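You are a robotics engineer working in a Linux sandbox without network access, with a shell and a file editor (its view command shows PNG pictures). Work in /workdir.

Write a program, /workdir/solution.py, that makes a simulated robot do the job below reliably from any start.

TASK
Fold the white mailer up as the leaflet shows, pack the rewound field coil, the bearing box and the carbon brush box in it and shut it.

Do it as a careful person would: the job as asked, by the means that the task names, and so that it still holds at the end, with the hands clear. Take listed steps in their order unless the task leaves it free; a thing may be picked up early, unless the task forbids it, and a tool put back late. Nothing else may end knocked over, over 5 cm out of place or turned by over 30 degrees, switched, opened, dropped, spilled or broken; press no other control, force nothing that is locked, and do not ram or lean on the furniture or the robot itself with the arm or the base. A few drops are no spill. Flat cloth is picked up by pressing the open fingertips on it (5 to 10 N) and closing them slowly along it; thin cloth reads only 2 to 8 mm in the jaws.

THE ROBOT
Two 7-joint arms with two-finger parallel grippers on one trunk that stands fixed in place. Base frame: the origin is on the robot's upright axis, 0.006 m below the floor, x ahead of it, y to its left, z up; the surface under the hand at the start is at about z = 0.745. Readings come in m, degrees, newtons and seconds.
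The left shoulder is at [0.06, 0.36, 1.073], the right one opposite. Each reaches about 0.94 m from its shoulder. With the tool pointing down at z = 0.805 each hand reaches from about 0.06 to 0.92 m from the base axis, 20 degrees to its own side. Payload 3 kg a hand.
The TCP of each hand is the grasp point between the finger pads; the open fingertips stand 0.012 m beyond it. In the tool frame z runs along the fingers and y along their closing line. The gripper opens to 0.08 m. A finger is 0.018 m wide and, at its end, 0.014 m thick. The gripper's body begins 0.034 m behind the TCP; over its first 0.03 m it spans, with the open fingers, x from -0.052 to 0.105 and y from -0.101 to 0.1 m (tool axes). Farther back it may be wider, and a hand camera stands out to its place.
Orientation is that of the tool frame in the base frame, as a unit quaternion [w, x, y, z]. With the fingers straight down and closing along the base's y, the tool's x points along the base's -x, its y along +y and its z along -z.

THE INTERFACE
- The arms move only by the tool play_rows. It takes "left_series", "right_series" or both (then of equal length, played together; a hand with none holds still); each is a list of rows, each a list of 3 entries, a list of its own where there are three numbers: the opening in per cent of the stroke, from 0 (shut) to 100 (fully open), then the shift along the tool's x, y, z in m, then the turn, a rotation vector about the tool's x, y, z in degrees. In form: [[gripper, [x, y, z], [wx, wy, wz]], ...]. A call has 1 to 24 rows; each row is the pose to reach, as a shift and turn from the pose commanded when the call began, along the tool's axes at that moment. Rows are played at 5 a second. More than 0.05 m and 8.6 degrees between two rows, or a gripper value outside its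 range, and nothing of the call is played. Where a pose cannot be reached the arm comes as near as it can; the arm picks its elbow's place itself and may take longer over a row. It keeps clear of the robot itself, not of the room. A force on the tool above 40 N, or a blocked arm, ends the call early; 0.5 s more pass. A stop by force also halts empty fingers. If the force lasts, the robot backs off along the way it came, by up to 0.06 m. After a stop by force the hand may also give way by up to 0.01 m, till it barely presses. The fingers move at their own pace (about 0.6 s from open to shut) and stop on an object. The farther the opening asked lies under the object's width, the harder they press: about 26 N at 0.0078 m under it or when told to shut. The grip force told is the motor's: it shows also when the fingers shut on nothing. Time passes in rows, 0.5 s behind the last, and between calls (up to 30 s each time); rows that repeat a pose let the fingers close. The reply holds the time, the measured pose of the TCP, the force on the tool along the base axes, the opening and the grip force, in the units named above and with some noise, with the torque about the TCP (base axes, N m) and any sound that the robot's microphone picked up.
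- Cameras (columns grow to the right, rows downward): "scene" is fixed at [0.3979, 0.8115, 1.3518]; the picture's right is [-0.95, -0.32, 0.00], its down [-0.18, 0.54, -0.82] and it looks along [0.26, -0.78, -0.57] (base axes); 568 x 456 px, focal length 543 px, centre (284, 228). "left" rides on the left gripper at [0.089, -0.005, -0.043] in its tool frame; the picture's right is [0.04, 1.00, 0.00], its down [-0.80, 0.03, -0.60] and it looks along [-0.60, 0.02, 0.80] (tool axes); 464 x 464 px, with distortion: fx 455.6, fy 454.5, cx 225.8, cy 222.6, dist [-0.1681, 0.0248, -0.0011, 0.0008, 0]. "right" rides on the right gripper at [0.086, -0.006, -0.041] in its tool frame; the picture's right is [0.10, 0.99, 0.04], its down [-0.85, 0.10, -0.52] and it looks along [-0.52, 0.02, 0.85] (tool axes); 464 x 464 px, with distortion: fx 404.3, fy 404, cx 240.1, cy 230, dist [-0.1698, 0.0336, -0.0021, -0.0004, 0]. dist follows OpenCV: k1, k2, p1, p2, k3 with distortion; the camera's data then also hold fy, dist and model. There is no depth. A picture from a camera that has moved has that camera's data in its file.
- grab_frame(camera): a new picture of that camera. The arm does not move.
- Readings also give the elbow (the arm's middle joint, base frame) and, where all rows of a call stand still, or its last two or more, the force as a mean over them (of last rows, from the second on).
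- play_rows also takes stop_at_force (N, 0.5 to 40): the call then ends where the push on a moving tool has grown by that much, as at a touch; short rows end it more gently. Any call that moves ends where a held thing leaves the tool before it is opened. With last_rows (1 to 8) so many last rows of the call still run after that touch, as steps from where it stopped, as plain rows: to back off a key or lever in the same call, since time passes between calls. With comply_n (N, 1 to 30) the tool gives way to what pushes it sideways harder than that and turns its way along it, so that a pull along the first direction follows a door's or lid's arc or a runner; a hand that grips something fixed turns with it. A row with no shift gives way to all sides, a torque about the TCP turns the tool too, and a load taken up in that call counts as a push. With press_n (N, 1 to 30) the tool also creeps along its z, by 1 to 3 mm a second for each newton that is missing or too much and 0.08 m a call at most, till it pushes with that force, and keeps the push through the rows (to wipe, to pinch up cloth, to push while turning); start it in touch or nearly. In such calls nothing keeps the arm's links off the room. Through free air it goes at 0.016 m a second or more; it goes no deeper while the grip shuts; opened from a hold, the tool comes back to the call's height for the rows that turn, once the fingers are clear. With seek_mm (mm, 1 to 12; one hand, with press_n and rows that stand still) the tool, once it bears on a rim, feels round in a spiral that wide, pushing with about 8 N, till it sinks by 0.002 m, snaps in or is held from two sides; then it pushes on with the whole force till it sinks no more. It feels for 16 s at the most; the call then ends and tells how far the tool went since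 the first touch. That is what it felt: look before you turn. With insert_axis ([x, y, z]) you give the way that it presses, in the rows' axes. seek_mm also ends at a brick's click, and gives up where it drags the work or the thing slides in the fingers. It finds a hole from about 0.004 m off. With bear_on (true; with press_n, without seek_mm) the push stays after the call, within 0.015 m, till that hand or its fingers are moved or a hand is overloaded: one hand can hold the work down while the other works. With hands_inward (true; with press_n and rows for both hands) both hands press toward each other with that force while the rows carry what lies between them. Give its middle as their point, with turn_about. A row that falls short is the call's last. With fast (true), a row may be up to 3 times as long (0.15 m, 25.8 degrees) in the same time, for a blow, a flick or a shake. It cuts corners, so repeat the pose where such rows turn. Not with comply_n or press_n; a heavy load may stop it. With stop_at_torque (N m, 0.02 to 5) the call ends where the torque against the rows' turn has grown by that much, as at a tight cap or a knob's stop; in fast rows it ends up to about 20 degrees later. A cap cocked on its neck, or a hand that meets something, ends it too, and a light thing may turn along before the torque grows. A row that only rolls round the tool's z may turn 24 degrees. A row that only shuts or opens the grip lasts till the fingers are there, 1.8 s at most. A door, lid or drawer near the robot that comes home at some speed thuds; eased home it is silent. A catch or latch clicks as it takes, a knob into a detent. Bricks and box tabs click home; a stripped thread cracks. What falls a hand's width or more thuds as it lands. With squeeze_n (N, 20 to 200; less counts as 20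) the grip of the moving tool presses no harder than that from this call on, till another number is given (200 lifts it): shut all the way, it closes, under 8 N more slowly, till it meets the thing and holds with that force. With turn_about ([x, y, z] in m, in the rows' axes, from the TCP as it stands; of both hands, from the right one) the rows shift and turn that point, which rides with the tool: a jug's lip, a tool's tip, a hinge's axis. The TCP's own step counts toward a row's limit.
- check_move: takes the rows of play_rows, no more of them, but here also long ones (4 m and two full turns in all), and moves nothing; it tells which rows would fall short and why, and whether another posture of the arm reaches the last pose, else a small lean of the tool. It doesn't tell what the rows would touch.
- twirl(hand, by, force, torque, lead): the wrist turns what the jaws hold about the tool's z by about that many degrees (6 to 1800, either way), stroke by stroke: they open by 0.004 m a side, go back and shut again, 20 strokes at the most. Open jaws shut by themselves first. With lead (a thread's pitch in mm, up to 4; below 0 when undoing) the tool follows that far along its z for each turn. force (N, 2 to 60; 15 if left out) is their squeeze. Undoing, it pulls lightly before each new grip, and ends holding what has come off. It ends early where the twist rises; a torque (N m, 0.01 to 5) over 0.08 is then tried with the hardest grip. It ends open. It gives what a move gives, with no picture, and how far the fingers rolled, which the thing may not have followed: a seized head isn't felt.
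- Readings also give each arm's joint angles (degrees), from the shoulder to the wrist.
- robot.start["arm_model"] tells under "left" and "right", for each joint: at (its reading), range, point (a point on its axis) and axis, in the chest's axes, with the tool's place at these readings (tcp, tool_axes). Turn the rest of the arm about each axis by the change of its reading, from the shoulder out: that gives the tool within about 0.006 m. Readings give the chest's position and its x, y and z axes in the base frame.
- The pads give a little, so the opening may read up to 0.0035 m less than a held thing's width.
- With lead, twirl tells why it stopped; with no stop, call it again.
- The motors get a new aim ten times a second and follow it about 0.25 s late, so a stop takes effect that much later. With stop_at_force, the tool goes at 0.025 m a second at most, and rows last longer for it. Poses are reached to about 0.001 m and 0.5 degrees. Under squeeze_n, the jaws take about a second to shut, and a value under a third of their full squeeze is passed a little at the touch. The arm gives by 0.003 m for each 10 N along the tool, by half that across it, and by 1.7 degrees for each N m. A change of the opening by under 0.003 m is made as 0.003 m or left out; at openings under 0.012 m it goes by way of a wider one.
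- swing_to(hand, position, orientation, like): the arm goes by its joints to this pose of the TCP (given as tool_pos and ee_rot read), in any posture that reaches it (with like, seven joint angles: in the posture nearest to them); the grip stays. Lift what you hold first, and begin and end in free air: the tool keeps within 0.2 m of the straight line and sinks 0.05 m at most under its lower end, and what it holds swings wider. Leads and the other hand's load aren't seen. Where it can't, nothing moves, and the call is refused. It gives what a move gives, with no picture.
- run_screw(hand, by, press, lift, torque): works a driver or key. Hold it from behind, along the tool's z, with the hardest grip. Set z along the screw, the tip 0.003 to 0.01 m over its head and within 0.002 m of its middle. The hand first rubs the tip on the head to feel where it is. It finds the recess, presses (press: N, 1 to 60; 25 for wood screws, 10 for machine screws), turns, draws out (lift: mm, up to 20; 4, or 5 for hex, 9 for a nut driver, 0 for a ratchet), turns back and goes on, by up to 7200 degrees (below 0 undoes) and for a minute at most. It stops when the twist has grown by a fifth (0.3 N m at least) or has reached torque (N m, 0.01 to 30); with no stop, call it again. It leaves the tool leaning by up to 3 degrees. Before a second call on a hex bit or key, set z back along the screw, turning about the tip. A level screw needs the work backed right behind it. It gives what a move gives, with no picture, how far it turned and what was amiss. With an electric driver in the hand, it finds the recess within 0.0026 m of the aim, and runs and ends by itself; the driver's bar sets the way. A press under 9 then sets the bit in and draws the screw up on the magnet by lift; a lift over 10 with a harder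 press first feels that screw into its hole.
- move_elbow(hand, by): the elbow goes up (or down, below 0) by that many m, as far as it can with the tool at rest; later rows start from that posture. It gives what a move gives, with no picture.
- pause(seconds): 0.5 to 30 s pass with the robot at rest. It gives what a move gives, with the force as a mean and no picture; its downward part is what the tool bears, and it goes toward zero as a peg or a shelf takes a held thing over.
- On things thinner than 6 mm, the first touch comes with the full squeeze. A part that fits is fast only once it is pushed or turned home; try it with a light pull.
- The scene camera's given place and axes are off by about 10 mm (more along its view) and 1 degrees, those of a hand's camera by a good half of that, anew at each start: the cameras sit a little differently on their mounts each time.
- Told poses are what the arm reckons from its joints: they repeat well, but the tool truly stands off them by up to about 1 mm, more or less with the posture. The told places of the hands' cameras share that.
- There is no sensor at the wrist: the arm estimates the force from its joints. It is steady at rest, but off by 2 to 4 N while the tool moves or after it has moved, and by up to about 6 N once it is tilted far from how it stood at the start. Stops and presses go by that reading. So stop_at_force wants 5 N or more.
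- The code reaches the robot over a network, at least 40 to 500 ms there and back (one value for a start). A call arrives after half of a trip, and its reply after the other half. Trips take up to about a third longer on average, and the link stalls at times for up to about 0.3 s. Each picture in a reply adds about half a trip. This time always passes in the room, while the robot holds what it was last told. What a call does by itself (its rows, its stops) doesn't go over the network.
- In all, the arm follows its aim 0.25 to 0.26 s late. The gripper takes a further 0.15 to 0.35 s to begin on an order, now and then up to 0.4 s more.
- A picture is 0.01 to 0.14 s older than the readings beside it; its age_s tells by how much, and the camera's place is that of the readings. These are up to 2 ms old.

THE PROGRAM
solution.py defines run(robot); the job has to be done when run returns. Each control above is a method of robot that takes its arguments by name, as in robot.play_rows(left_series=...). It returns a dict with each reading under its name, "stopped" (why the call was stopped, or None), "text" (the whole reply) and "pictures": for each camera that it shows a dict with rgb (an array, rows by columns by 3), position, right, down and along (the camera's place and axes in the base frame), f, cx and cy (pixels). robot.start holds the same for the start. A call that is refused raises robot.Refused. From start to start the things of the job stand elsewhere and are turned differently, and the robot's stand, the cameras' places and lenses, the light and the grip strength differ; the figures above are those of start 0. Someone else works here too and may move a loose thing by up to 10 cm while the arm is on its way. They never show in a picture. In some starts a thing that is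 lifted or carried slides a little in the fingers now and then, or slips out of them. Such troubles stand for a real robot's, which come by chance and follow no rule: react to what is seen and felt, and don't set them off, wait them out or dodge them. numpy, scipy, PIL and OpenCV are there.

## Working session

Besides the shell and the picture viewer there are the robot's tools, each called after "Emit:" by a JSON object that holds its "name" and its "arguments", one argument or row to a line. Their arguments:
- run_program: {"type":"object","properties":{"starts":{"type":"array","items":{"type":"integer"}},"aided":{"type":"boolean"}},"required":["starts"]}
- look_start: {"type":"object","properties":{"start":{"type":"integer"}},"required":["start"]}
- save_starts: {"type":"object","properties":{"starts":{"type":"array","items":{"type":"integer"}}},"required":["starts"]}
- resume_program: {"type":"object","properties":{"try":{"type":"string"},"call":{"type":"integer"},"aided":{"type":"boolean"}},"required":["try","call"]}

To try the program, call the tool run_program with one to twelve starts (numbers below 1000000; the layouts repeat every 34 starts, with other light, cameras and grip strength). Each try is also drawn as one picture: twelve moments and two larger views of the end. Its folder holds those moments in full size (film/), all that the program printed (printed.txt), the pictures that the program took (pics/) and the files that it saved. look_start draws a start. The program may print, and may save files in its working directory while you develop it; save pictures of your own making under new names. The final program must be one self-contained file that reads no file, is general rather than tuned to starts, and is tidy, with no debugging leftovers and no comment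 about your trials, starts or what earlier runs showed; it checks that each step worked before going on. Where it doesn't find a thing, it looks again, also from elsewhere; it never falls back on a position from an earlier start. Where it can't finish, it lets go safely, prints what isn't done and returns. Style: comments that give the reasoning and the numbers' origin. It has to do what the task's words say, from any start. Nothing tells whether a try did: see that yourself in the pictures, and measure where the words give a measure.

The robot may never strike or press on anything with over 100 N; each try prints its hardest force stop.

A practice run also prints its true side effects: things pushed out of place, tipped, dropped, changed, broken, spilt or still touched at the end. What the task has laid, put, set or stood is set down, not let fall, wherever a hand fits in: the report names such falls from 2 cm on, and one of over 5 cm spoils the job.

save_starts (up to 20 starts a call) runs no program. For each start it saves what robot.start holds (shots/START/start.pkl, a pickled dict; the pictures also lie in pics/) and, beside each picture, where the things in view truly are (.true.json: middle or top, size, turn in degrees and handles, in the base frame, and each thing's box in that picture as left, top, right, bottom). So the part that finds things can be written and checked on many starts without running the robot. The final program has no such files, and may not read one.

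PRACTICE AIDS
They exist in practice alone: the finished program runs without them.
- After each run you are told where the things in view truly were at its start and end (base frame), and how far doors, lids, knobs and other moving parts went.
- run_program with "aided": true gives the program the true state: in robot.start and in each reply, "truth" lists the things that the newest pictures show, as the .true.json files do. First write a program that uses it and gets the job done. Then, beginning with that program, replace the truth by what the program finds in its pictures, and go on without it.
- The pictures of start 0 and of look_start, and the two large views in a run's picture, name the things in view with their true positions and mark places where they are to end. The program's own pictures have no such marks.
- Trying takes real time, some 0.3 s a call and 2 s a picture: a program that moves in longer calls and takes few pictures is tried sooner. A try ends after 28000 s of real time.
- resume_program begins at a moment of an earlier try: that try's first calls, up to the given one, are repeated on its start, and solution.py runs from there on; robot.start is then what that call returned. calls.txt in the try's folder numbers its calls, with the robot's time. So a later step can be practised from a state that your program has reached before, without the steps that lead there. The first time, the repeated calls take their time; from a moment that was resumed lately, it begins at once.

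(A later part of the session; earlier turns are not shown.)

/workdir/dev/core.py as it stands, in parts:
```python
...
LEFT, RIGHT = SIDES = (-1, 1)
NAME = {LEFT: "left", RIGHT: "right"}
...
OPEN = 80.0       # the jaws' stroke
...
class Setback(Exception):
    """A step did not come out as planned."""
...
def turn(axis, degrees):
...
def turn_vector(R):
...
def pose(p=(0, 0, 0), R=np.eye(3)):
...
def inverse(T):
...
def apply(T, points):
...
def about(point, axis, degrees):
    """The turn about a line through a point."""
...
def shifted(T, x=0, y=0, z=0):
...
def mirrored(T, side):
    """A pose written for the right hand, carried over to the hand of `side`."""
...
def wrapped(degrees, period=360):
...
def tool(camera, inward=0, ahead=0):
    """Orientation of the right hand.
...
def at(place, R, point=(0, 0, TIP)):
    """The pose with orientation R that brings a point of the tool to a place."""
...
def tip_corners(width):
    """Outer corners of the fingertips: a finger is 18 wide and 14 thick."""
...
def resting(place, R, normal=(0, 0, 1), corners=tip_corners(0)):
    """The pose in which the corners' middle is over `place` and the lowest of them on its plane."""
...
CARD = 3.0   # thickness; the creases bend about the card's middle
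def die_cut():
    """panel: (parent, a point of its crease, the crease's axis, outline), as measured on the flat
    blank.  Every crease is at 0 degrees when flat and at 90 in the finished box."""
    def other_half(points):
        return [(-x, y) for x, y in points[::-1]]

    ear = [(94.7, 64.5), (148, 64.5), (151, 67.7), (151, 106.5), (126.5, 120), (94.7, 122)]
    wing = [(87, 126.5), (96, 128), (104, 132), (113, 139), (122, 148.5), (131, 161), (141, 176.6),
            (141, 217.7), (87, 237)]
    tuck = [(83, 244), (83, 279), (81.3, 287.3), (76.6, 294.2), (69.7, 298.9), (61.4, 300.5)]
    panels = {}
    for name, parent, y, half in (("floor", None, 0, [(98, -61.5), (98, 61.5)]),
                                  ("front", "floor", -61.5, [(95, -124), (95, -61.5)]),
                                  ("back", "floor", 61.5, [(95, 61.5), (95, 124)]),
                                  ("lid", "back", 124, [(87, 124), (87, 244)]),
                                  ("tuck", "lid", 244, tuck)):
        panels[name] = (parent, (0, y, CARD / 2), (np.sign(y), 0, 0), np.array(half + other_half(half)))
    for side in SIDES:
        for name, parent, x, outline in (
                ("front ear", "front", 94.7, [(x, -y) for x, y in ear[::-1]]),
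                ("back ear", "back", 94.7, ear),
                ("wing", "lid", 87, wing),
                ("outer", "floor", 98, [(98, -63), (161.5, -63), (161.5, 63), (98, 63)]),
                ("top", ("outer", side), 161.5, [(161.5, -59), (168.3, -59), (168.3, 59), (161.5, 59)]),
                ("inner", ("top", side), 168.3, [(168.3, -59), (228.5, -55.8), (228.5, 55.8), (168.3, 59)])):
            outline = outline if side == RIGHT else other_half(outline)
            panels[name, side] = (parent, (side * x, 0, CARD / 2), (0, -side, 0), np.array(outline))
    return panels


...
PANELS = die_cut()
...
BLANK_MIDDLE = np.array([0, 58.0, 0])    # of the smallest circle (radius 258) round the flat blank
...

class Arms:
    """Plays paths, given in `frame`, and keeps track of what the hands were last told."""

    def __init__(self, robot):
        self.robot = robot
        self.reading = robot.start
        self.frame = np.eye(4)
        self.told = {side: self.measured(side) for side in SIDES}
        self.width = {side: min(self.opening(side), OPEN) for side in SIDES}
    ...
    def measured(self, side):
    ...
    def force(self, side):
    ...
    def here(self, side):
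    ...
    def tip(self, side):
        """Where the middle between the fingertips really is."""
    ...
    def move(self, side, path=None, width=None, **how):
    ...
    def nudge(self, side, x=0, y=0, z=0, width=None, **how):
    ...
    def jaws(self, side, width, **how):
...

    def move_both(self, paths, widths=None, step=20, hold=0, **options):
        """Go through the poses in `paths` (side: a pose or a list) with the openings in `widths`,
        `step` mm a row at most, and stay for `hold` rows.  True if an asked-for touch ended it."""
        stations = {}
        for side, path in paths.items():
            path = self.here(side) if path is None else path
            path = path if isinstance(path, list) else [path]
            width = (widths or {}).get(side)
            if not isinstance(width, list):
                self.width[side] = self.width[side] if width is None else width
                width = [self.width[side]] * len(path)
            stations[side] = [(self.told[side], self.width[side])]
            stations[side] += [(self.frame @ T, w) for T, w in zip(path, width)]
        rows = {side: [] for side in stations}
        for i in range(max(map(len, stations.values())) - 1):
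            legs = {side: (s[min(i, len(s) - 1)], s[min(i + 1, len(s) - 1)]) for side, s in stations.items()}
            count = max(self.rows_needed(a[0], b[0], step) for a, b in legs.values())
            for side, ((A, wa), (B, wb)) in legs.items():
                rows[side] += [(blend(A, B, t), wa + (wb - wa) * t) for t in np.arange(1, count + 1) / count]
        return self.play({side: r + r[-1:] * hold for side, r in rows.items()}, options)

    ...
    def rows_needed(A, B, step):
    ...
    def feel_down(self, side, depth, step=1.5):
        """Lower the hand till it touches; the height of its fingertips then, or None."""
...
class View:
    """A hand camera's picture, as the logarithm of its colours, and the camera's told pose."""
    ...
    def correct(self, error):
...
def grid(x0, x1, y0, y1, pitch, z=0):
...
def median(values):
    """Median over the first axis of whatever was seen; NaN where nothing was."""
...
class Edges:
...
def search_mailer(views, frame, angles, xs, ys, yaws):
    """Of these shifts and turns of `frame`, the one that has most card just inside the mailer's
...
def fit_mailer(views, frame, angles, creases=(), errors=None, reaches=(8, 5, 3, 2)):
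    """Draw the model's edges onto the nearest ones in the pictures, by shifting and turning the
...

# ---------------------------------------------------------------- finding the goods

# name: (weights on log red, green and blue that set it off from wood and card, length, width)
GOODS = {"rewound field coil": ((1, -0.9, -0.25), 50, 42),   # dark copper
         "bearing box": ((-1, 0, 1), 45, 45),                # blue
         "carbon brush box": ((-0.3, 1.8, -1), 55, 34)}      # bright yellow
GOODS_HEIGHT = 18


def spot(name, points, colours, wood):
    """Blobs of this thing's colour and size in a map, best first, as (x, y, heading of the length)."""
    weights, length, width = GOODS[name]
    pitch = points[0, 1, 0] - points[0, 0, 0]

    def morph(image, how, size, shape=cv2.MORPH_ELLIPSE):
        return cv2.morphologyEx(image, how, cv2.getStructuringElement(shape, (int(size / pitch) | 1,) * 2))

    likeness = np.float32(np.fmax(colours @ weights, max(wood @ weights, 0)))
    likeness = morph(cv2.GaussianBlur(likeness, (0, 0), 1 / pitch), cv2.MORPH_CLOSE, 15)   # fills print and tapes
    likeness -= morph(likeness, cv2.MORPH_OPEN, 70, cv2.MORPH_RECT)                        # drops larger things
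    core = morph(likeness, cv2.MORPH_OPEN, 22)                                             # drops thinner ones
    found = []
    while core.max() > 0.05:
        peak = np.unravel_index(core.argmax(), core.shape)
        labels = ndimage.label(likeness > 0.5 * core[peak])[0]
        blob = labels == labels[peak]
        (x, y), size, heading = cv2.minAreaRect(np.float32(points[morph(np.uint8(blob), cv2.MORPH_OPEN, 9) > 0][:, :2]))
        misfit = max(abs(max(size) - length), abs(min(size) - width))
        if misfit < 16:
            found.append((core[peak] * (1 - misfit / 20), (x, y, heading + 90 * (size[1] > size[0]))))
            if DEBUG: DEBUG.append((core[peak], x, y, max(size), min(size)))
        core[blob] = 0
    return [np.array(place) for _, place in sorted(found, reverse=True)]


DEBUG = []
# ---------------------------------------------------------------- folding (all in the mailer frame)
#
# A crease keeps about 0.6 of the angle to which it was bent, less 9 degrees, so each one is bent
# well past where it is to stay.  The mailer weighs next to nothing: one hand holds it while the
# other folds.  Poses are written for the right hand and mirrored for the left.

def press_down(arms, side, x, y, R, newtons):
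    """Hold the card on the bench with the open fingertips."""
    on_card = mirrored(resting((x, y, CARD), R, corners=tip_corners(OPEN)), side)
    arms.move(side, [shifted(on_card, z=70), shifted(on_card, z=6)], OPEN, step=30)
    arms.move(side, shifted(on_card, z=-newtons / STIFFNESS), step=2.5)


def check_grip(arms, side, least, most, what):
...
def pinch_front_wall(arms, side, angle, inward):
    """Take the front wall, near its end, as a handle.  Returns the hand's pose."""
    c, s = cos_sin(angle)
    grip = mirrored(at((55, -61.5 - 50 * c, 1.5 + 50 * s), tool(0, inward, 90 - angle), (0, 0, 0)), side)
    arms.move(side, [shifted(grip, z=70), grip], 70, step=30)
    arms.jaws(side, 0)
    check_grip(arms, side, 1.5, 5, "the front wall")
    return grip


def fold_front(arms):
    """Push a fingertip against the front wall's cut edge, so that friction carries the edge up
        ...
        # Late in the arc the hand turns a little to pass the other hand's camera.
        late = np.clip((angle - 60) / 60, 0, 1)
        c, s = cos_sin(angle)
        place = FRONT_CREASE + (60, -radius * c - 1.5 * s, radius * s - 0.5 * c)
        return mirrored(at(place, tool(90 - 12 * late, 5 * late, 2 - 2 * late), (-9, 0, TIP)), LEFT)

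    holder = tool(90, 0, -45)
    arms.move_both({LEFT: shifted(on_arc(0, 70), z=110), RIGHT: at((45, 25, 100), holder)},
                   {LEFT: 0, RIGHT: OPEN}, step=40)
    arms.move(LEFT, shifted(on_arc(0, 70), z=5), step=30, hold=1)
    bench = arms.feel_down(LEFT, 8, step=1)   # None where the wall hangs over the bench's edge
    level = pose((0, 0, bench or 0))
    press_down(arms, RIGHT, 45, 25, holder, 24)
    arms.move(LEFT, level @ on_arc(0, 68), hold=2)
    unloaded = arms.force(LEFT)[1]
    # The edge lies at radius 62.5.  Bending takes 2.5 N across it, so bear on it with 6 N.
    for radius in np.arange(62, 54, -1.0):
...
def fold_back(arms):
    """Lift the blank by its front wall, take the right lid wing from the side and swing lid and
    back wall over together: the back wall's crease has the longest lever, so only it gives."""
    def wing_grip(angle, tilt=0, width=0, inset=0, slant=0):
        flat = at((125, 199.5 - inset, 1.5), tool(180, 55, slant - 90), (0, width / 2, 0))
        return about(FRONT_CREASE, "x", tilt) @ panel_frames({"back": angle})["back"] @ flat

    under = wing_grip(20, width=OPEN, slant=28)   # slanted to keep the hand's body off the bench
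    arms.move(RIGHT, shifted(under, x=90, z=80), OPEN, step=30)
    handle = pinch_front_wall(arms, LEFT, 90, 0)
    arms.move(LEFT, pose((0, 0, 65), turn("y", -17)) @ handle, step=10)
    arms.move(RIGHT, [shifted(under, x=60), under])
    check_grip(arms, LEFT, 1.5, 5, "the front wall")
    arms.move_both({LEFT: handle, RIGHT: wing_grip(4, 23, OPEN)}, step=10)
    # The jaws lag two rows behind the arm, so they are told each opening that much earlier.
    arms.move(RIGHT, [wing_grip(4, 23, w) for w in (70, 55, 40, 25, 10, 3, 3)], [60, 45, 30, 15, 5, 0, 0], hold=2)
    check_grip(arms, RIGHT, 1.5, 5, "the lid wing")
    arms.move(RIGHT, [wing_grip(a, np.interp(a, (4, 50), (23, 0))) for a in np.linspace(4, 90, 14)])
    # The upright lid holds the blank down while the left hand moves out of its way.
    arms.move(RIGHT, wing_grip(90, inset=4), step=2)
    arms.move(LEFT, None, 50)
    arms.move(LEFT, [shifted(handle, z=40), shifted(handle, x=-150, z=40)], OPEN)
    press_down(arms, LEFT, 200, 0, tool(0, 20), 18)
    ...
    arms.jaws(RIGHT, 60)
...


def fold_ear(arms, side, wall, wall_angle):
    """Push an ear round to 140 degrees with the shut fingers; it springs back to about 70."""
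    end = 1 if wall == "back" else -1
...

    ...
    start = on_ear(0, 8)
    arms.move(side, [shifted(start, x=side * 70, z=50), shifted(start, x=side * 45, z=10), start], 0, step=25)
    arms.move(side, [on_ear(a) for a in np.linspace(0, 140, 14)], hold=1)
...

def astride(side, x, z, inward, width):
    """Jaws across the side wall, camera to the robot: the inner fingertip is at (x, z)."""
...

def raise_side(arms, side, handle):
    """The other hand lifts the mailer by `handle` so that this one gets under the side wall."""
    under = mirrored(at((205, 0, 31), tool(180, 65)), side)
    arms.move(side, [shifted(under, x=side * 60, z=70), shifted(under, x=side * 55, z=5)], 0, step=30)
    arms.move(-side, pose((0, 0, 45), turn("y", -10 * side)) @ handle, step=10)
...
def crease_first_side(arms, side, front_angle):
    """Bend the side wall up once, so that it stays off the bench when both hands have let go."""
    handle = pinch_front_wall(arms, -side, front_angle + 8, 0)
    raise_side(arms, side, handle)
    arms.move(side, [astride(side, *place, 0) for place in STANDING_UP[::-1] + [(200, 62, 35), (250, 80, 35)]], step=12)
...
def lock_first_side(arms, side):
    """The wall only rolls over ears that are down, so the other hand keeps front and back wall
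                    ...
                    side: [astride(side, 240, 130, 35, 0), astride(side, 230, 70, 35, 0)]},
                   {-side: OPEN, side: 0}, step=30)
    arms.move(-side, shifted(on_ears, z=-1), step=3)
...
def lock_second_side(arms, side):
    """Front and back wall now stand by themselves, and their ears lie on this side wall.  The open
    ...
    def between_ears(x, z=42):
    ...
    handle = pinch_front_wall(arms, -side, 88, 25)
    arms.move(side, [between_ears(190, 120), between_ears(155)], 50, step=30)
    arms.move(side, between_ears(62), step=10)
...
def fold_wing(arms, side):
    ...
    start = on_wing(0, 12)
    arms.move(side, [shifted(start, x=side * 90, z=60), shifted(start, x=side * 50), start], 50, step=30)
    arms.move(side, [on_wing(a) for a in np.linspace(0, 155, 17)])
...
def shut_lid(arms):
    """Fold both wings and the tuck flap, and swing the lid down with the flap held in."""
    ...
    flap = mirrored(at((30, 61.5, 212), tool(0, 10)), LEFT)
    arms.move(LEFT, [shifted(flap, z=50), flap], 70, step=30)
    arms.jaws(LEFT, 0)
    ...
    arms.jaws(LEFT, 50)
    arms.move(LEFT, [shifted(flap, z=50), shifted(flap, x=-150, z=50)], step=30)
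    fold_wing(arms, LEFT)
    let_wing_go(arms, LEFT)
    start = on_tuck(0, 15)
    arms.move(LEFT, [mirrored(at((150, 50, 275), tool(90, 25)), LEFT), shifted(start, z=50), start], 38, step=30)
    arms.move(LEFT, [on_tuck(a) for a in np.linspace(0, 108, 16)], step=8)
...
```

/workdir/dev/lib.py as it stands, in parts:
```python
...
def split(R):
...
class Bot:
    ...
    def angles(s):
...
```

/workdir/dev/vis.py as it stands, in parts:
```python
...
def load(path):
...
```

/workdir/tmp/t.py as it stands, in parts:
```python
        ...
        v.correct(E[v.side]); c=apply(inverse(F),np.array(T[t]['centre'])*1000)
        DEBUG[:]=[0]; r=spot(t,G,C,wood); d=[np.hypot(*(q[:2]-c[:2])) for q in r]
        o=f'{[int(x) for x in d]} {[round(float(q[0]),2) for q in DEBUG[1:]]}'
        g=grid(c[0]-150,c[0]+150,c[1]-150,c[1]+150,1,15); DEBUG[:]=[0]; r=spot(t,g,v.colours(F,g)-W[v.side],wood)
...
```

View /workdir/tmp/a.png

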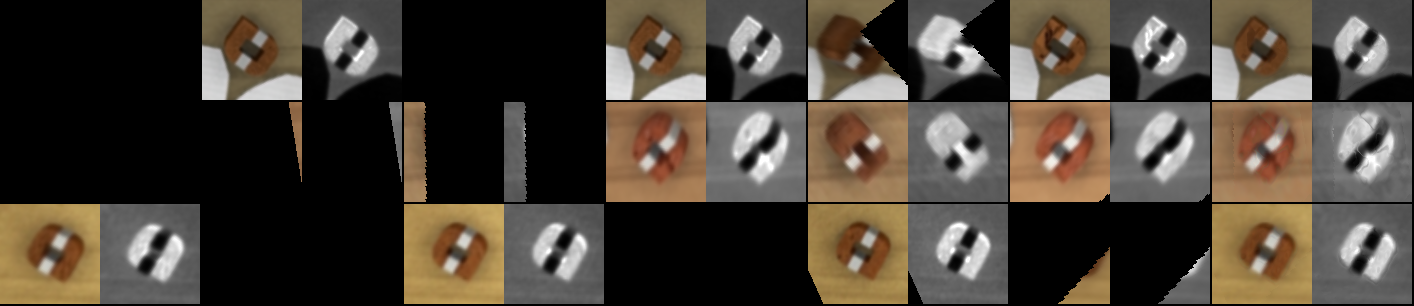

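```bash
cd /workdir && python3 - <<'E'
p='/workdir/src/3_sight.py'; s=open(p).read()
s=s[:s.index('# ---------------------------------------------------------------- finding the goods')]
s+='''# ---------------------------------------------------------------- finding the goods

# name: (weights on log red, green and blue, each row of which has to come out high; length; width).
# The weights set the thing off from wood and card; the coil's second row rules out plain red.
GOODS = {"rewound field coil": ([(1, -0.9, -0.25), (0, 2.5, -2.5)], 50, 42),
         "bearing box": ([(-1, 0, 1)], 45, 45),
         "carbon brush box": ([(-0.3, 1.8, -1)], 55, 34)}
GOODS_TOP = 16


def morph(image, how, size, shape=cv2.MORPH_ELLIPSE):
    return cv2.morphologyEx(np.float32(image), how, cv2.getStructuringElement(shape, (int(size) | 1,) * 2))


def spot(name, points, colours, wood):
    """Blobs of this thing's colour and size in a map, best first, as (x, y, heading of the length)."""
    weights, length, width = GOODS[name]
    mm = 1 / (points[0, 1, 0] - points[0, 0, 0])
    likeness = np.fmax((colours @ np.transpose(weights)).min(-1), max(min(weights @ wood), 0))
    likeness = morph(cv2.GaussianBlur(likeness, (0, 0), mm), cv2.MORPH_CLOSE, 26 * mm)   # fills print and tapes
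    likeness -= morph(likeness, cv2.MORPH_OPEN, 70 * mm, cv2.MORPH_RECT)                 # drops larger things
    core = morph(likeness, cv2.MORPH_OPEN, 22 * mm)                                      # drops thinner ones
    found = []
    while core.max() > 0.05:
        peak = np.unravel_index(core.argmax(), core.shape)
        labels = ndimage.label(morph(likeness > core[peak] / 2, cv2.MORPH_OPEN, 9 * mm) + (core >= core[peak]))[0]
        blob = labels == labels[peak]
        (x, y), size, heading = cv2.minAreaRect(np.float32(points[blob][:, :2]))
        misfit = max(abs(max(size) - length - 3), abs(min(size) - width - 2))   # a side face shows too
        if misfit < 16:
            found.append((core[peak] * (1 - misfit / 20), (x, y, heading + 90 * (size[1] > size[0]))))
        core[morph(blob, cv2.MORPH_DILATE, 30 * mm) > 0] = 0
    return [np.array(place) for _, place in sorted(found, reverse=True)]


# ---------------------------------------------------------------- looking

SHOULDER = (360, 60)   # the right one, in the bench frame
BENCH_MAP = grid(-700, 700, 200, 1000, 2)


def stretch(side, x, y):
    return np.hypot(x - side * SHOULDER[0], y - SHOULDER[1])


def nearer_hand(x):
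    return RIGHT if x > 0 else LEFT


class Eyes:
    """What the hand cameras have found out about the bench, the mailer and the goods."""

    def __init__(self, arms):
        self.arms = arms
        self.errors = {side: np.zeros(6) for side in SIDES}
        self.bench = pose((0, 0, 745), turn("z", -90))   # the told height, till it has been felt
        self.mailer, self.angles = None, dict.fromkeys(PANELS, 0)
        self.white = self.wood = None
        self.places = {}

    def view(self, side):
        picture = self.arms.call("grab_frame", camera=NAME[side])["pictures"][NAME[side]]
        view = View(side, picture, self.arms.measured(side), self.arms.opening(side))
        view.correct(self.errors[side])
        return view

    def views_from(self, frame, poses):
        self.arms.frame = frame
        views = []
        for T in poses:
            self.arms.move_both({side: mirrored(T, side) for side in SIDES}, dict.fromkeys(SIDES, OPEN),
                                over=ABOVE_ALL, hold=1)
            views += [self.view(side) for side in SIDES]
        return views

    def survey(self, x=250):
        """Three views from each hand, which together cover all of the bench that is within reach."""
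        return self.views_from(self.bench, [pose((x, 380, 500), tool(camera, 0, -7)) for camera in (120, 85, 45)])

    def colours(self, views, points):
        """The bench from above, with the card as white."""
        return median([view.colours(self.bench, points) - self.white[view.side] for view in views])

    def find_blank(self, views):
        self.mailer = search_mailer(views, self.bench, {}, np.arange(-400, 401, 20), np.arange(340, 821, 20),
                                    np.arange(0, 360, 6))
        self.calibrate(views)

    def calibrate(self, views):
        """The flat blank serves as a target: it tells how the cameras really sit, and their colour casts."""
        self.mailer[2, 3] = self.bench[2, 3]
        self.mailer, _, self.errors = fit_mailer(views, self.mailer, {}, (), self.errors, (16, 10, 6, 3, 2))
        self.white = {side: median(np.vstack([view.colours(self.mailer, grid(-220, 220, -50, 50, 10)).reshape(-1, 3)
                                              for view in views if view.side == side])) for side in SIDES}
        colours = self.colours(views, BENCH_MAP[::4, ::4])
        self.wood = median(colours[colours[..., 0] - colours[..., 2] > 0.2])

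    def bare_wood(self, views):
        """Where the map shows the bench's own hue, and how far each point lies behind its front edge."""
        hue, wood = np.diff(self.colours(views, BENCH_MAP)), np.diff(self.wood)
        bare = np.linalg.norm(hue - wood, axis=-1) < 0.55 * np.linalg.norm(wood)
        bare = morph(morph(bare, cv2.MORPH_CLOSE, 3), cv2.MORPH_OPEN, 7) > 0
        x, y, _ = BENCH_MAP[1:][bare[1:] & ~bare[:-1] & np.isfinite(hue[:-1, :, 0])].T
        slopes, offsets = np.linspace(-0.25, 0.25, 101), np.arange(200, 600, 6)
        votes = np.array([np.histogram(y - slope * x, offsets)[0] for slope in slopes])
        slope, offset = np.unravel_index(votes.argmax(), votes.shape)
        return bare, BENCH_MAP @ (-slopes[slope], 1, 0) - offsets[offset] - 3

    def look_at(self, name, x, y):
        """Look down on a place from 350 mm; where the thing lies, if it is within 150 mm of there."""
        side = nearer_hand(x)
        self.arms.frame = self.bench
        # The camera looks 35 degrees ahead of the fingers; far out, the wrist cannot undo all of that.
        R = tool(90, 0, np.interp(stretch(side, x, y), (600, 750, 850), (-25, -5, 15)))
        self.arms.move_both({side: at((x, y, GOODS_TOP), R, (-110, 0, 245)), -side: mirrored(ASIDE, -side)},
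                            {side: OPEN}, over=ABOVE_ALL, hold=1)
        points = grid(x - 180, x + 180, y - 180, y + 180, 1, GOODS_TOP)
        return next(iter(spot(name, points, self.colours([self.view(side)], points), self.wood)), None)

    def likely_places(self, name):
        yield from self.places.get(name, [])[:3]
        for x in (250, 400):
            points = BENCH_MAP + (0, 0, GOODS_TOP)
            yield from spot(name, points, self.colours(self.survey(x), points), self.wood)[:3]

    def find(self, name):
        for x, y, *_ in self.likely_places(name):
            place = self.look_at(name, x, y) if stretch(nearer_hand(x), x, y) < 900 else None
            if place is not None:
                self.places[name] = [place]
                return place
        raise Setback(f"the {name} is nowhere to be seen")

    def watch(self, expected=None):
        views = self.views_from(self.mailer, [pose((170, -30, 310), tool(20, 5))])
        self.read_mailer(views, expected)


'''
open(p,'w').write(s)

p='/workdir/src/2_arms.py'; s=open(p).read()
s=s.replace('''class Arms:''','''ABOVE_ALL = 285                           # a hand at this height clears the upright lid
ASIDE = pose((420, 400, 330), tool(90))   # where an idle hand waits, in the bench frame


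class Arms:''')
s=s.replace('''step=20, hold=0, **options):
        """Go through the poses in `paths` (side: a pose or a list) with the openings in `widths`,
        `step` mm a row at most, and stay for `hold` rows.  True if an asked-for touch ended it."""''','''step=20, hold=0, over=None, **options):
        """Go through the poses in `paths` (side: a pose or a list) with the openings in `widths`,
        `step` mm a row at most, and stay for `hold` rows.  With `over`, the way to the first pose
        leads up to that height, across and down.  True if an asked-for touch ended the move."""''')
s=s.replace('''            width = (widths or {}).get(side)
''','''            if over:
                path = [shifted(T, z=max(over - T[2, 3], 0)) for T in (self.here(side), path[0])] + path
            width = (widths or {}).get(side)
''')
s=s.replace("self.rows_needed(a[0], b[0], step) for","self.rows_needed(a[0], b[0], 40 if over and i < 3 else step) for")
open(p,'w').write(s)

p='/workdir/src/5_fold.py'; s=open(p).read()
s=s.replace('''def press_down(arms, side, x, y, R, newtons):''','''def press_down(arms, side, x, y, R, newtons, over=None):''')
s=s.replace("shifted(on_card, z=6)], OPEN, step=30)","shifted(on_card, z=6)], OPEN, over=over)")
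s=s.replace("[shifted(grip, z=70), grip], 70, step=30)","[shifted(grip, z=70), grip], 70, over=ABOVE_ALL)")
s=s.replace("{LEFT: 0, RIGHT: OPEN}, step=40)","{LEFT: 0, RIGHT: OPEN}, step=30)")
s=s.replace("shifted(under, x=90, z=80), OPEN, step=30)","shifted(under, x=90, z=80), OPEN, over=200)")
s=s.replace("z=10), start], 0, step=25)","z=10), start], 0, over=over)").replace("def fold_ear(arms, side, wall, wall_angle):","def fold_ear(arms, side, wall, wall_angle, over):")
s=s.replace("shifted(under, x=side * 55, z=5)], 0, step=30)","shifted(under, x=side * 55, z=5)], 0, over=over)").replace("def raise_side(arms, side, handle):","def raise_side(arms, side, handle, over=None):")
s=s.replace('''front_angle + 8, 0)
    raise_side(arms, side, handle)''','''front_angle + 8, 0)
    raise_side(arms, side, handle, ABOVE_ALL)''')
s=s.replace("{-side: OPEN, side: 0}, step=30)","{-side: OPEN, side: 0}, over=ABOVE_ALL)")
s=s.replace("between_ears(155)], 50, step=30)","between_ears(155)], 50, over=ABOVE_ALL)")
s=s.replace("shifted(start, x=side * 50), start], 50, step=30)","shifted(start, x=side * 50), start], 50, over=ABOVE_ALL)")
s=s.replace("[shifted(flap, z=50), flap], 70, step=30)","[shifted(flap, z=50), flap], 70, over=ABOVE_ALL)")
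s=s.replace("    arms.move(LEFT, [shifted(flap, z=50), shifted(flap, x=-150, z=50)], step=30)\n","")
s=s.replace("[mirrored(at((150, 50, 275), tool(90, 25)), LEFT), shifted(start, z=50), start], 38, step=30)","[shifted(start, z=50), start], 38, over=ABOVE_ALL)")
s=s.replace('''def astride(''','''def fold_ears(arms, side, angles):
    press_down(arms, -side, 200, 0, tool(0, 20), 18, ABOVE_ALL)
    over = ABOVE_ALL
    for wall in ("back", "front"):
        if angles[wall + " ear", side] < 55:
            fold_ear(arms, side, wall, angles[wall], over)
            over = None


def astride(''')
open(p,'w').write(s)
E
cat > src/4_move.py <<'E'
# ---------------------------------------------------------------- moving the goods and the blank

NOTCH = np.array([151.0, 63.0])   # the inner corner between an ear and a side wall of the flat blank
CARRY = 45                        # fingertip height at which a held thing clears the others
GRIP_HEIGHT = 7                   # clears the card and leaves 9 mm or more of the goods between the pads


def upright(side, x, y, twist=0):
    """Fingers down and camera to the robot; beyond 750 mm the hand has to lean to reach."""
    return tool(90 - twist, 0, np.interp(stretch(side, x, y), (750, 860), (0, 38)))


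def distance_to(mask):
    """For each point of the bench map, how far the nearest one in `mask` is."""
    return 2 * ndimage.distance_transform_edt(~mask)


def best_point(cost):
    return BENCH_MAP[np.unravel_index(cost.argmin(), cost.shape)]


def feel_bench(arms, bare):
    """The height of the bench top, felt where the wood is bare all round."""
    x, y, _ = best_point(np.hypot(BENCH_MAP[..., 0], BENCH_MAP[..., 1] - 520) - 20 * np.minimum(distance_to(~bare), 70))
    side = nearer_hand(x)
    arms.move_both({side: at((x, y, 40), tool(90)), -side: mirrored(ASIDE, -side)}, {side: 0}, over=150, hold=1)
    height = arms.feel_down(side, 70, step=3)
    arms.nudge(side, z=60)
    if height is None:
        raise Setback("the bench top was not felt")
    return height


def slide_blank(arms, blank, goal):
    """Two fingertips in opposite notches cage the blank, without squeezing it, and slide it toward
    `goal`.  The arms allow the line between them 70 degrees either way, so a large turn takes two goes."""
    yaw = turn_vector(blank[:3, :3])[2]
    choices = []
    for diagonal in ((1, 1), (1, -1)):
        line = wrapped(yaw + diagonal[1] * np.degrees(np.arctan2(*NOTCH[::-1])), 180)
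        swing = np.clip(line - yaw, -70, 70) - line
        choices.append((abs(line) > 70, round(abs(yaw + swing)), abs(line), swing, diagonal))
    *_, swing, diagonal = min(choices)
    right_corner = np.array(diagonal) * np.sign(blank[0, :2] @ (NOTCH * diagonal))
    half_tip = np.array([14, 9])

    def in_notch(side, T, gap, z):
        x, y, _ = apply(T, (*side * right_corner * (NOTCH + abs(T[:2, :2].T) @ half_tip + gap), 0))
        return resting((x, y, z), upright(side, x, y))

    arms.move_both({side: [in_notch(side, blank, 14, z) for z in (50, 7)] for side in SIDES},
                   dict.fromkeys(SIDES, 0), over=120, hold=1)
    ride = {}
    for side in SIDES:
        felt = arms.feel_down(side, 10, step=1)   # None beyond the bench's edge
        if felt is not None and felt > 2:
            raise Setback("a fingertip came down on the card")
        ride[side] = (felt or 0) + 1.2
        arms.move(side, in_notch(side, blank, 14, ride[side]))
    arms.move_both({side: in_notch(side, blank, 2, ride[side]) for side in SIDES}, step=5)
    # Shifting comes first: only at the goal is there sure to be room for turning.
    way = apply(goal, BLANK_MIDDLE) - apply(blank, BLANK_MIDDLE)
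    path = [shifted(blank, *way * t) for t in np.linspace(0, 1, 5)]
    path += [path[-1] @ about(BLANK_MIDDLE, "z", a) for a in np.linspace(0, swing, 2 + int(abs(swing) / 3))]
    arms.move_both({side: [in_notch(side, T, 2, ride[side]) for T in path] for side in SIDES}, step=12)
    arms.move_both({side: [in_notch(side, path[-1], 8, z) for z in (ride[side], 50)] for side in SIDES})


def pick_up(arms, name, place, crosswise):
    """Take a thing across its width, or `crosswise` to that.  Returns the hand that holds it."""
    x, y, heading = place
    side = nearer_hand(x)
    _, length, width = GOODS[name]
    twist = wrapped(wrapped(heading + 90, 90 if length == width else 180) + 90 * crosswise, 180)
    opening = min((length if crosswise else width) + 26, OPEN)
    grip = resting((x, y, GRIP_HEIGHT), upright(side, x, y, twist), corners=tip_corners(width / 2))
    arms.move(side, [shifted(grip, z=70), shifted(grip, z=22)], opening, step=40, hold=1)
    if arms.move(side, grip, step=4, stop_at_force=7) and arms.tip(side)[2] > 12:
        raise Setback(f"a finger came down on something at the {name}")
    arms.move(side, None, 0, hold=4, squeeze_n=20)   # the gentlest grip, for the cartons' sake
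    check_grip(arms, side, 12, length + 10, "the " + name)
    arms.nudge(side, z=CARRY - GRIP_HEIGHT, step=10)
    check_grip(arms, side, 12, length + 10, "the " + name)
    return side


def set_down(arms, side, name, spot_on):
    """Lower the held thing toward the pose `spot_on` till it stands, and let go of it."""
    check_grip(arms, side, 12, OPEN, "the " + name)
    arms.move(side, shifted(spot_on, z=22), hold=1)
    arms.move(side, shifted(spot_on, z=-8), step=2, stop_at_force=5)
    arms.nudge(side, z=0.5)
    arms.jaws(side, arms.opening(side) + 8, squeeze_n=200)
    arms.move(side, arms.here(side) @ pose((0, 0, -70)), step=12)


def park(arms, side, name, x, y):
    standing = resting((x, y, GRIP_HEIGHT), upright(side, x, y))
    arms.move(side, shifted(standing, z=CARRY - GRIP_HEIGHT))
    set_down(arms, side, name, standing)


def pack(arms, side, name, end):
    """Put the held thing in the middle of the mailer or at one `end`.  The hand is longer than the
    box, so at an end it leans inward: that keeps its palm and the finger's root off the side wall."""
    R = tool(90, -13 * end)
    standing = at((end * (69 - arms.opening(side) / 2), -3, CARD + GRIP_HEIGHT + 4), R)
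    # The thing stays low till it is beside the mailer and then goes over the side wall, in front of the lid.
    way_in = nearer_hand(arms.here(side)[0, 3])
    arms.move(side, [at((way_in * 260, -10, CARRY), tool(90)), at((way_in * 190, -10, 90), tool(90)),
                     shifted(standing, z=82)])
    set_down(arms, side, name, standing)


E
cat > src/6_job.py <<'E'
# ---------------------------------------------------------------- the job

class Unfinished(Exception):
    """A step failed for good."""


class Job:
    def __init__(self, robot):
        self.arms = Arms(robot)
        self.eyes = Eyes(self.arms)
        self.room = self.inland = self.goal = None

    def let_go(self):
        """Open both hands a little and draw them back along their fingers."""
        for side in SIDES:
            for distance in (0, 70):
                try:
                    self.arms.move(side, self.arms.here(side) @ pose((0, 0, -distance)),
                                   max(self.arms.width[side], min(self.arms.opening(side) + 15 * (not distance), OPEN)),
                                   step=10, hold=2, squeeze_n=200)
                except Setback as setback:
                    print("while letting go:", setback)

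    def persist(self, what, step, *arguments, tries=4):
        for attempt in range(tries):
            try:
                return step(*arguments, attempt)
            except Setback as setback:
                print(f"{what}, attempt {attempt + 1}: {setback}")
                self.let_go()
        raise Unfinished(what)

    def blank(self):
        return inverse(self.eyes.bench) @ self.eyes.mailer

    def take_stock(self, attempt):
        eyes = self.eyes
        views = eyes.survey(250 + 50 * attempt)
        eyes.find_blank(views)
        eyes.bench = shifted(eyes.bench, z=feel_bench(self.arms, eyes.bare_wood(views)[0]))
        eyes.calibrate(views)
        bare, self.inland = eyes.bare_wood(views)
        points = BENCH_MAP + (0, 0, GOODS_TOP)
        colours = eyes.colours(views, points)
        eyes.places = {name: spot(name, points, colours, eyes.wood) for name in GOODS}
        ours = np.zeros(bare.shape, np.uint8)
        for *_, outline in PANELS.values():
            corners = apply(self.blank(), np.pad(outline, ((0, 0), (0, 1))))
            cv2.fillConvexPoly(ours, np.int32((corners - BENCH_MAP[0, 0])[:, :2] / 2), 1)
        for places in eyes.places.values():
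            for place in places[:1]:
                ours[np.linalg.norm(BENCH_MAP[..., :2] - place[:2], axis=-1) < 45] = 1
        self.room = distance_to(~bare & (distance_to(ours > 0) > 25) & (self.inland > 25))
        x, y, _ = np.moveaxis(BENCH_MAP, -1, 0)
        middle = best_point(3 * abs(x) + abs(y - 560) + 5 * np.maximum(168 - self.inland, 0)
                            + 10 * np.maximum(285 - self.room, 0) + 1e4 * (self.inland < 120))
        self.goal = pose(middle - BLANK_MIDDLE)

    def in_the_way(self, points):
        """How deep these points lie in the space that the blank and the hands will sweep."""
        start, end = (apply(T, BLANK_MIDDLE) for T in (self.blank(), self.goal))
        x, y, _ = np.moveaxis(abs(apply(inverse(self.goal), points)), -1, 0)
        return np.max([300 - np.linalg.norm(points - middle, axis=-1) for middle in np.linspace(start, end, 5)]
                      + [np.minimum(410 - x, 170 - y), 335 - x], axis=0)

    def clear_away(self, name, attempt):
        places = self.eyes.places
        place = self.eyes.find(name)
        if self.in_the_way(np.array([*place[:2], 0])) < 5:
            return
        side = nearer_hand(place[0])
        shortfalls = [self.in_the_way(BENCH_MAP) + 5, (120 - self.room) / 2, 2 * (55 - self.inland),
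                      stretch(side, BENCH_MAP[..., 0], BENCH_MAP[..., 1]) - 750, -side * BENCH_MAP[..., 0]]
        shortfalls += [90 - np.linalg.norm(BENCH_MAP[..., :2] - other[:2], axis=-1)
                       for key in GOODS if key != name for other in places[key][:1]]
        x, y, _ = best_point(np.linalg.norm(BENCH_MAP[..., :2] - place[:2], axis=-1) + 30 * np.maximum(shortfalls, 0).sum(0))
        pick_up(self.arms, name, place, attempt == 2)
        places[name].insert(0, np.array([x, y]))
        park(self.arms, side, name, x, y)

    def square_blank(self, attempt):
        eyes = self.eyes
        for _ in range(4):
            eyes.find_blank(eyes.views_from(eyes.bench, [pose((250, 380, 500), tool(55, 0, -7))]))
            off = inverse(self.goal) @ self.blank()
            if np.linalg.norm(off[:2, 3]) < 25 and abs(turn_vector(off[:3, :3])[2]) < 5:
                poses = [pose((130, -190, 330), tool(115, 10)), pose((260, -120, 350), tool(60)), pose((170, 60, 330), tool(5, 0))]
                return eyes.calibrate(eyes.views_from(eyes.mailer, poses))
            slide_blank(self.arms, self.blank(), self.goal)
        raise Setback("the blank does not follow the fingers")

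    def fold(self, what, action, expected):
        def step(attempt):
            if attempt:
                self.eyes.watch()
            action()
            self.eyes.watch(expected)
            if any(self.eyes.angles[name] < angle - 15 for name, angle in expected.items()):
                raise Setback("it did not stay folded")
        self.persist(what, step, tries=1)

    def put_in(self, name, end, attempt):
        side = pick_up(self.arms, name, self.eyes.find(name), attempt == 2)
        self.arms.frame = self.eyes.mailer
        pack(self.arms, side, name, end)

    def do(self):
        arms, eyes = self.arms, self.eyes
        self.persist("finding the blank", self.take_stock)
        for name in GOODS:
            self.persist(f"setting the {name} aside", self.clear_away, name)
        self.persist("laying the blank square", self.square_blank)
        eyes.watch()
        self.fold("front", lambda: fold_front(arms), {"front": 67})
        self.fold("back", lambda: fold_back(arms), {"back": 61})
        for side in (RIGHT, LEFT):
            self.fold("ears", lambda: fold_ears(arms, side, eyes.angles), {("front ear", side): 70, ("back ear", side): 70})
        self.fold("crease", lambda: crease_first_side(arms, RIGHT, eyes.angles["front"]), {("outer", RIGHT): 45})
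        self.fold("lock1", lambda: lock_first_side(arms, RIGHT), {(n, RIGHT): 90 for n in ("outer", "top", "inner")})
        self.fold("lock2", lambda: lock_second_side(arms, LEFT), {(n, LEFT): 90 for n in ("outer", "top", "inner")})
        for name, end in zip(GOODS, (RIGHT, LEFT, 0)):
            self.persist(f"packing the {name}", self.put_in, name, end)
        eyes.watch()
        self.fold("shut", lambda: shut_lid(arms), {"lid": 90})


def run(robot):
    try:
        Job(robot).do()
    except Unfinished as what:
        print(f"Not done: {what}, and all that comes after it.")
E
cat > dev/aid.py <<'E'
"""development harness: logs every move (with the truth when aided) and every watch"""
import core,sys,pickle,traceback,builtins
from core import *
LONG={'front wall':'front','back wall':'back','lid':'lid','tuck flap':'tuck'}; SH={'front':'F','back':'B','lid':'L','tuck':'T','floor':'_'}
for s in SIDES:
    for a,k,b in (('front ear','front ear','fe'),('back ear','back ear','be'),('outer wall','outer','o'),('wall top','top','t'),('inner wall','inner','i'),('lid wing','wing','w')):
        LONG[NAME[s]+' '+a]=(k,s); SH[k,s]=NAME[s][0]+b
class S: n=0; ang={}; shown={}; box=None; things={}; log=[]; watches=[]; fresh=set(); cheat=False; job=None; states={}; finds=[]
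def out(*a):
    with open('out.txt','a') as f: builtins.print(*a,file=f)
def both(*a): out('##',*a); builtins.print(*a)
core.print=both
f=lambda v,d=0:','.join(f'{round(float(x),d)+0.:.{d}f}' for x in v)
def absorb(truth):
    T={t['name']:t for t in truth}; S.things.update(T)
    a={LONG[n[13:]]:t['now'] for n,t in T.items() if 'now' in t and n[13:] in LONG}
    if 'white mailer' in T:
        A=[(0,0,1.5)]; B=[T['white mailer']['centre']]
        for n,p in {'front wall':(0,-61.5),'back wall':(0,61.5),'left outer wall':(-98,0),'right outer wall':(98,0)}.items():
            if 'white mailer '+n in T: A.append((*p,1.5)); B.append(T['white mailer '+n]['pivot'])
        A=np.array(A); B=np.array(B)*1000
        R=turn('z',T['white mailer']['yaw']) if np.linalg.matrix_rank(A-A.mean(0))<2 else Rotation.align_vectors(B-B.mean(0),A-A.mean(0))[0].as_matrix()
        S.box=pose(B.mean(0)-R@A.mean(0),R)
        for k,sg in (('front',-1),('back',1)):
            for side in ('left','right'):
                t=T.get(f'white mailer {side} {k} ear')
                if t and k not in a: v=R.T@t['axis']*(sg if side=='left' else -sg); a[k]=np.degrees(np.arctan2(v[2],sg*v[1]))
    S.ang.update(a); S.fresh|=set(a)
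_call=Arms.call
def call(a,control,**k):
    r=_call(a,control,**k); S.n+=1
    if 'truth' in r: absorb(r['truth'])
    x={p:q for p,q in r.items() if ('out of reach' in p or p in('stopped','heard')) and q}
    if x: out('   !',S.n,str(x)[:200])
    return r
Arms.call=call
_play=Arms.play
def play(a,rows,options):
    try: return _play(a,rows,options)
    finally:
        fr=[x for x in traceback.extract_stack() if x.name not in('play','move','move_both','nudge','jaws','feel_down')][-1]
        o=f'{S.n} {fr.name}:{fr.lineno}'
        for s in SIDES:
            if s in rows or np.linalg.norm(a.force(s))>7: o+=f' {NAME[s][0].upper()}[{f(a.tip(s))} F{f(a.force(s))} g{a.opening(s):.1f}]'
        if S.box is not None and S.job.eyes.mailer is not None:
            D=inverse(S.job.eyes.mailer)@S.box; b=f'{f(D[:3,3])}/{f(turn_vector(D[:3,:3]))}'
            if b!=S.shown.get('box'): o+=' box '+b; S.shown['box']=b
            ch={k:v for k,v in S.ang.items() if abs(v-S.shown.get(k,0))>2.4}; S.shown.update(ch); o+=' '+' '.join(f'{SH[k]}={v:.0f}' for k,v in ch.items())
        out(o); S.log.append(dict(n=S.n,frame=a.frame,box=S.box,ang=dict(S.ang),meas={s:a.measured(s) for s in SIDES},w={s:a.opening(s) for s in SIDES}))
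Arms.play=play
_view=Eyes.view
def view(e,side):
    v=_view(e,side); v.args=(side,v.lens,e.arms.measured(side),e.arms.opening(side)); v.err=e.errors[side].copy(); S.last=v; return v
Eyes.view=view
_watch=Eyes.watch
def watch(e,*a,**k):
    r=_watch(e,*a,**k); j=S.job
    S.states[S.n]=pickle.dumps(({k:v for k,v in vars(e).items() if k!='arms'},{k:v for k,v in vars(j).items() if k not in('arms','eyes')},e.arms.told,e.arms.width,e.arms.frame,S.ang,S.shown)); return r
Eyes.watch=watch
_read=getattr(Eyes,'read_mailer',None)
def read(e,views,expected=None):
    rec=dict(n=S.n,views=[(v.args,v.err) for v in views],before=(e.mailer.copy(),dict(e.angles)),expected=expected,box=S.box,ang=dict(S.ang),white=e.white,wood=e.wood); S.watches.append(rec); r=True
    if S.cheat:
        e.mailer=pose((*S.box[:2,3],e.bench[2,3]),turn('z',np.degrees(np.arctan2(S.box[1,0],S.box[0,0])))); e.angles.update(expected or {}); e.angles.update(S.ang)
    else: r=_read(e,views,expected)
    o=f'== {S.n} watch moved {f((inverse(rec["before"][0])@e.mailer)[:2,3])},{turn_vector((inverse(rec["before"][0])@e.mailer)[:3,:3])[2]:.0f}d'
    if S.box is not None: D=inverse(e.mailer)@S.box; o+=f' err {f(D[:3,3],1)}/{f(turn_vector(D[:3,:3]),1)}'
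    out(o,' '.join(f'{SH[k]}={v:.0f}'+(f'({S.ang[k]:.0f})' if abs(S.ang.get(k,v)-v)>3 else '') for k,v in e.angles.items() if abs(v-rec['before'][1][k])>3 or abs(S.ang.get(k,v)-v)>3)); return r
Eyes.read_mailer=read
_cal=Eyes.calibrate
def cal(e,views):
    r=_cal(e,views); B=inverse(e.bench)@e.mailer; o=f'== {S.n} calibrate at {f(B[:2,3])},{turn_vector(B[:3,:3])[2]:.0f}d'
    if S.box is not None: D=inverse(e.mailer)@S.box; o+=f' err {f(D[:3,3],1)}/{turn_vector(D[:3,:3])[2]:.1f}'
    out(o); return r
Eyes.calibrate=cal
_look=Eyes.look_at
def look(e,name,x,y):
    p=_look(e,name,x,y); o=f'== {S.n} look {name.split()[1]} {p if p is None else f(p)}'; t=S.things.get(name)
    if t and p is not None: o+=f' err {f(p[:2]-apply(inverse(e.bench),np.array(t["centre"])*1000)[:2])},{wrapped(p[2]-t["yaw"]-90,90):.0f}d'
    S.finds.append((name,x,y,S.last.args,S.last.err,e.bench,e.white,e.wood,t)); out(o); return p
Eyes.look_at=look
_init=Job.__init__
def init(j,robot): _init(j,robot); S.job=j
Job.__init__=init
def guarded(fn):
    try: fn()
    except Unfinished as u: both('unfinished',u)
    finally: pickle.dump(dict(log=S.log,watches=S.watches,states=S.states,finds=S.finds),open('log.pkl','wb'))
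def resume(robot,folder,call):
    j=Job(robot); E,J,j.arms.told,j.arms.width,j.arms.frame,S.ang,S.shown=pickle.loads(pickle.load(open(f'/workdir/runs/{folder}/log.pkl','rb'))['states'][call])
    vars(j.eyes).update(E); vars(j).update(J); S.n=call; return j
E
cat > solution.py <<'E'
import sys; sys.path.insert(0,'/workdir/dev')
import core, aid
def run(robot):
    aid.S.cheat=True
    aid.guarded(lambda:core.run(robot))
E
./build; python3 -c "
import sys; sys.path.insert(0,'dev'); import aid"; sed -i 's/DEBUG\[:\]=\[0\]; //g; s/ {\[round(float(q\[0\]),2) for q in DEBUG\[1:\]\]}//; s/ {DEBUG\[1\]\[0\].*x{DEBUG.*:.0f}//' tmp/t.py; python3 tmp/t.py
```

```text
8_0 | [8] >1 -3,-4,1d | [15] >1 0,-11,0d | [10] >1 -2,-5,0d 
8_10 | [14, 186] >1 -3,-7,-0d | [17] >1 -4,-8,0d | [11] >1 -2,-6,0d 
8_15 | [10] >1 -4,-8,-90d | [10] >1 4,-5,0d | [8, 342] >3 -3,-6,-2d 
8_9 | [5, 445, 506, 159] >1 -0,-1,0d | [5] >1 -0,-2,1d | [4, 169] >1 -2,2,0d 
9_0 | [4] >1 -4,-1,2d | [7] >1 -0,-7,0d | [6] >1 -4,-2,0d 
9_1 | [4, 375] >1 1,-4,2d | [4] >1 -1,-4,1d | [2, 918] >1 -1,-3,-1d 
9_11 | [3, 126] >1 -2,-3,2d | [11] >1 3,-4,0d | [2] >1 -2,-2,-1d 
9_14 | [8] >1 -1,-5,1d | [4] >1 2,-0,-1d | [4, 899] >1 -1,-5,0d 
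9_15 | [5, 181] >1 -2,-6,-90d | [4] >1 3,-0,-1d | [2, 973] >3 -2,-4,-2d 
9_23 | [7, 247] >1 -3,-5,1d | [5] >1 -0,-4,-0d | [2] >1 -3,-3,-0d 
9_5 | [5, 693] >1 1,-3,-1d | [1] >1 -1,-2,0d | [1] >1 1,-1,1d 
9_7 | [6, 669, 268] >1 1,-7,1d | [4] >1 -4,-0,0d | [1, 805, 453] >1 -2,1,1d 
```

Emit:
{"name": "run_program", "arguments": {
  "starts": [0],
  "aided": true
}}

```text
start 0: the program ran to its end; ended at 173 s after 84 calls; force stops 0; side effects: none; picture: runs/040_start0/film.png
truly, at the start (base frame, m): white mailer middle [0.568, 0.105, 0.747], turned -121.0 degrees; rewound field coil middle [0.58, -0.238, 0.755], turned 170.0 degrees; white mailer inside top [0.572, 0.103, 0.748], turned -121.0 degrees; bearing box middle [0.807, 0.404, 0.754], turned 81.0 degrees; carbon brush box middle [0.709, -0.158, 0.754], turned -80.0 degrees; white mailer right inner wall middle [0.465, -0.065, 0.747], turned to 0.0 degrees (shut 90.0, open 0.0); white mailer right wall top middle [0.483, -0.036, 0.747], turned to 0.0 degrees (shut 90.0, open 0.0); white mailer right back ear middle [0.583, -0.047, 0.747], turned to 0.0 degrees (shut 90.0, open 0.0); white mailer right outer wall middle [0.501, -0.006, 0.747], turned to 0.0 degrees (shut 90.0, open 0.0); white mailer left front ear middle [0.553, 0.257, 0.747], turned to -0.0 degrees (shut 90.0, open 0.0); white mailer right lid wing middle [0.67, -0.085, 0.747], turned to 0.0 degrees (shut 90.0, open 0.0); white mailer left outer wall middle [0.636, 0.216, 0.747], turned to 0.0 degrees (shut 90.0, open 0.0); white mailer left wall top middle [0.654, 0.246, 0.747], turned to 0.0 degrees (shut 90.0, open 0.0); white mailer left inner wall middle [0.671, 0.275, 0.747], turned to 0.0 degrees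 (shut 90.0, open 0.0); white mailer front wall middle [0.489, 0.153, 0.747], turned to 0.0 degrees (shut 90.0, open 0.0); white mailer right front ear middle [0.427, 0.048, 0.747], turned to -0.0 degrees (shut 90.0, open 0.0)
truly, at the end (base frame, m): white mailer middle [0.522, 0.0, 0.747], turned -92.0 degrees; rewound field coil middle [0.697, -0.34, 0.755], turned 180.0 degrees; white mailer inside top [0.526, 0.0, 0.749], turned -92.0 degrees; bearing box middle [0.807, 0.404, 0.754], turned 81.0 degrees; carbon brush box middle [0.788, -0.339, 0.754], turned 0.0 degrees; white mailer right wall top middle [0.517, -0.165, 0.747], turned to 0.0 degrees (shut 90.0, open 0.0); white mailer left wall top middle [0.526, 0.165, 0.747], turned to 0.0 degrees (shut 90.0, open 0.0); white mailer right inner wall middle [0.517, -0.199, 0.747], turned to 0.0 degrees (shut 90.0, open 0.0); white mailer left inner wall middle [0.527, 0.199, 0.747], turned to 0.0 degrees (shut 90.0, open 0.0); white mailer right outer wall middle [0.518, -0.13, 0.747], turned to 0.0 degrees (shut 90.0, open 0.0); white mailer left outer wall middle [0.525, 0.13, 0.747], turned to 0.0 degrees (shut 90.0, open 0.0); white mailer left front ear middle [0.433, 0.125, 0.748], turned to 0.2 degrees (shut 90.0, open 0.0); white mailer right front ear middle [0.427, -0.12, 0.748], turned to 0.0 degrees (shut 90.0, open 0.0); white mailer right back ear middle [0.61, -0.124, 0.747], turned to 0.4 degrees (shut 90.0, open 0.0); white mailer left back ear middle [0.617, 0.12, 0.747], turned to 0.0 degrees (shut 90.0, open 0.0); white mailer front wall middle [0.429, 0.003, 0.748], turned to 1.3 degrees (shut 90.0, open 0.0)
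truly, parts that move: white mailer right inner wall turns from 90 (shut) to 0 (open) degrees: 0 at the start, 0 to 0 on the way, 0 at the end; white mailer right wall top turns from 90 (shut) to 0 (open) degrees: 0 at the start, 0 to 0 on the way, 0 at the end; white mailer right back ear turns from 90 (shut) to 0 (open) degrees: 0 at the start, 0 to 0.7 on the way, 0.4 at the end; white mailer right outer wall turns from 90 (shut) to 0 (open) degrees: 0 at the start, 0 to 0 on the way, 0 at the end; white mailer left front ear turns from 90 (shut) to 0 (open) degrees: -0 at the start, -0 to 0.2 on the way, 0.2 at the end; white mailer right lid wing turns from 90 (shut) to 0 (open) degrees: 0 at the start, 0 to 0 on the way, 0 at the end; white mailer left outer wall turns from 90 (shut) to 0 (open) degrees: 0 at the start, 0 to 0 on the way, 0 at the end; white mailer left wall top turns from 90 (shut) to 0 (open) degrees: 0 at the start, 0 to 0 on the way, 0 at the end
front, attempt 1: it did not stay folded
Not done: front, and all that comes after it.
```

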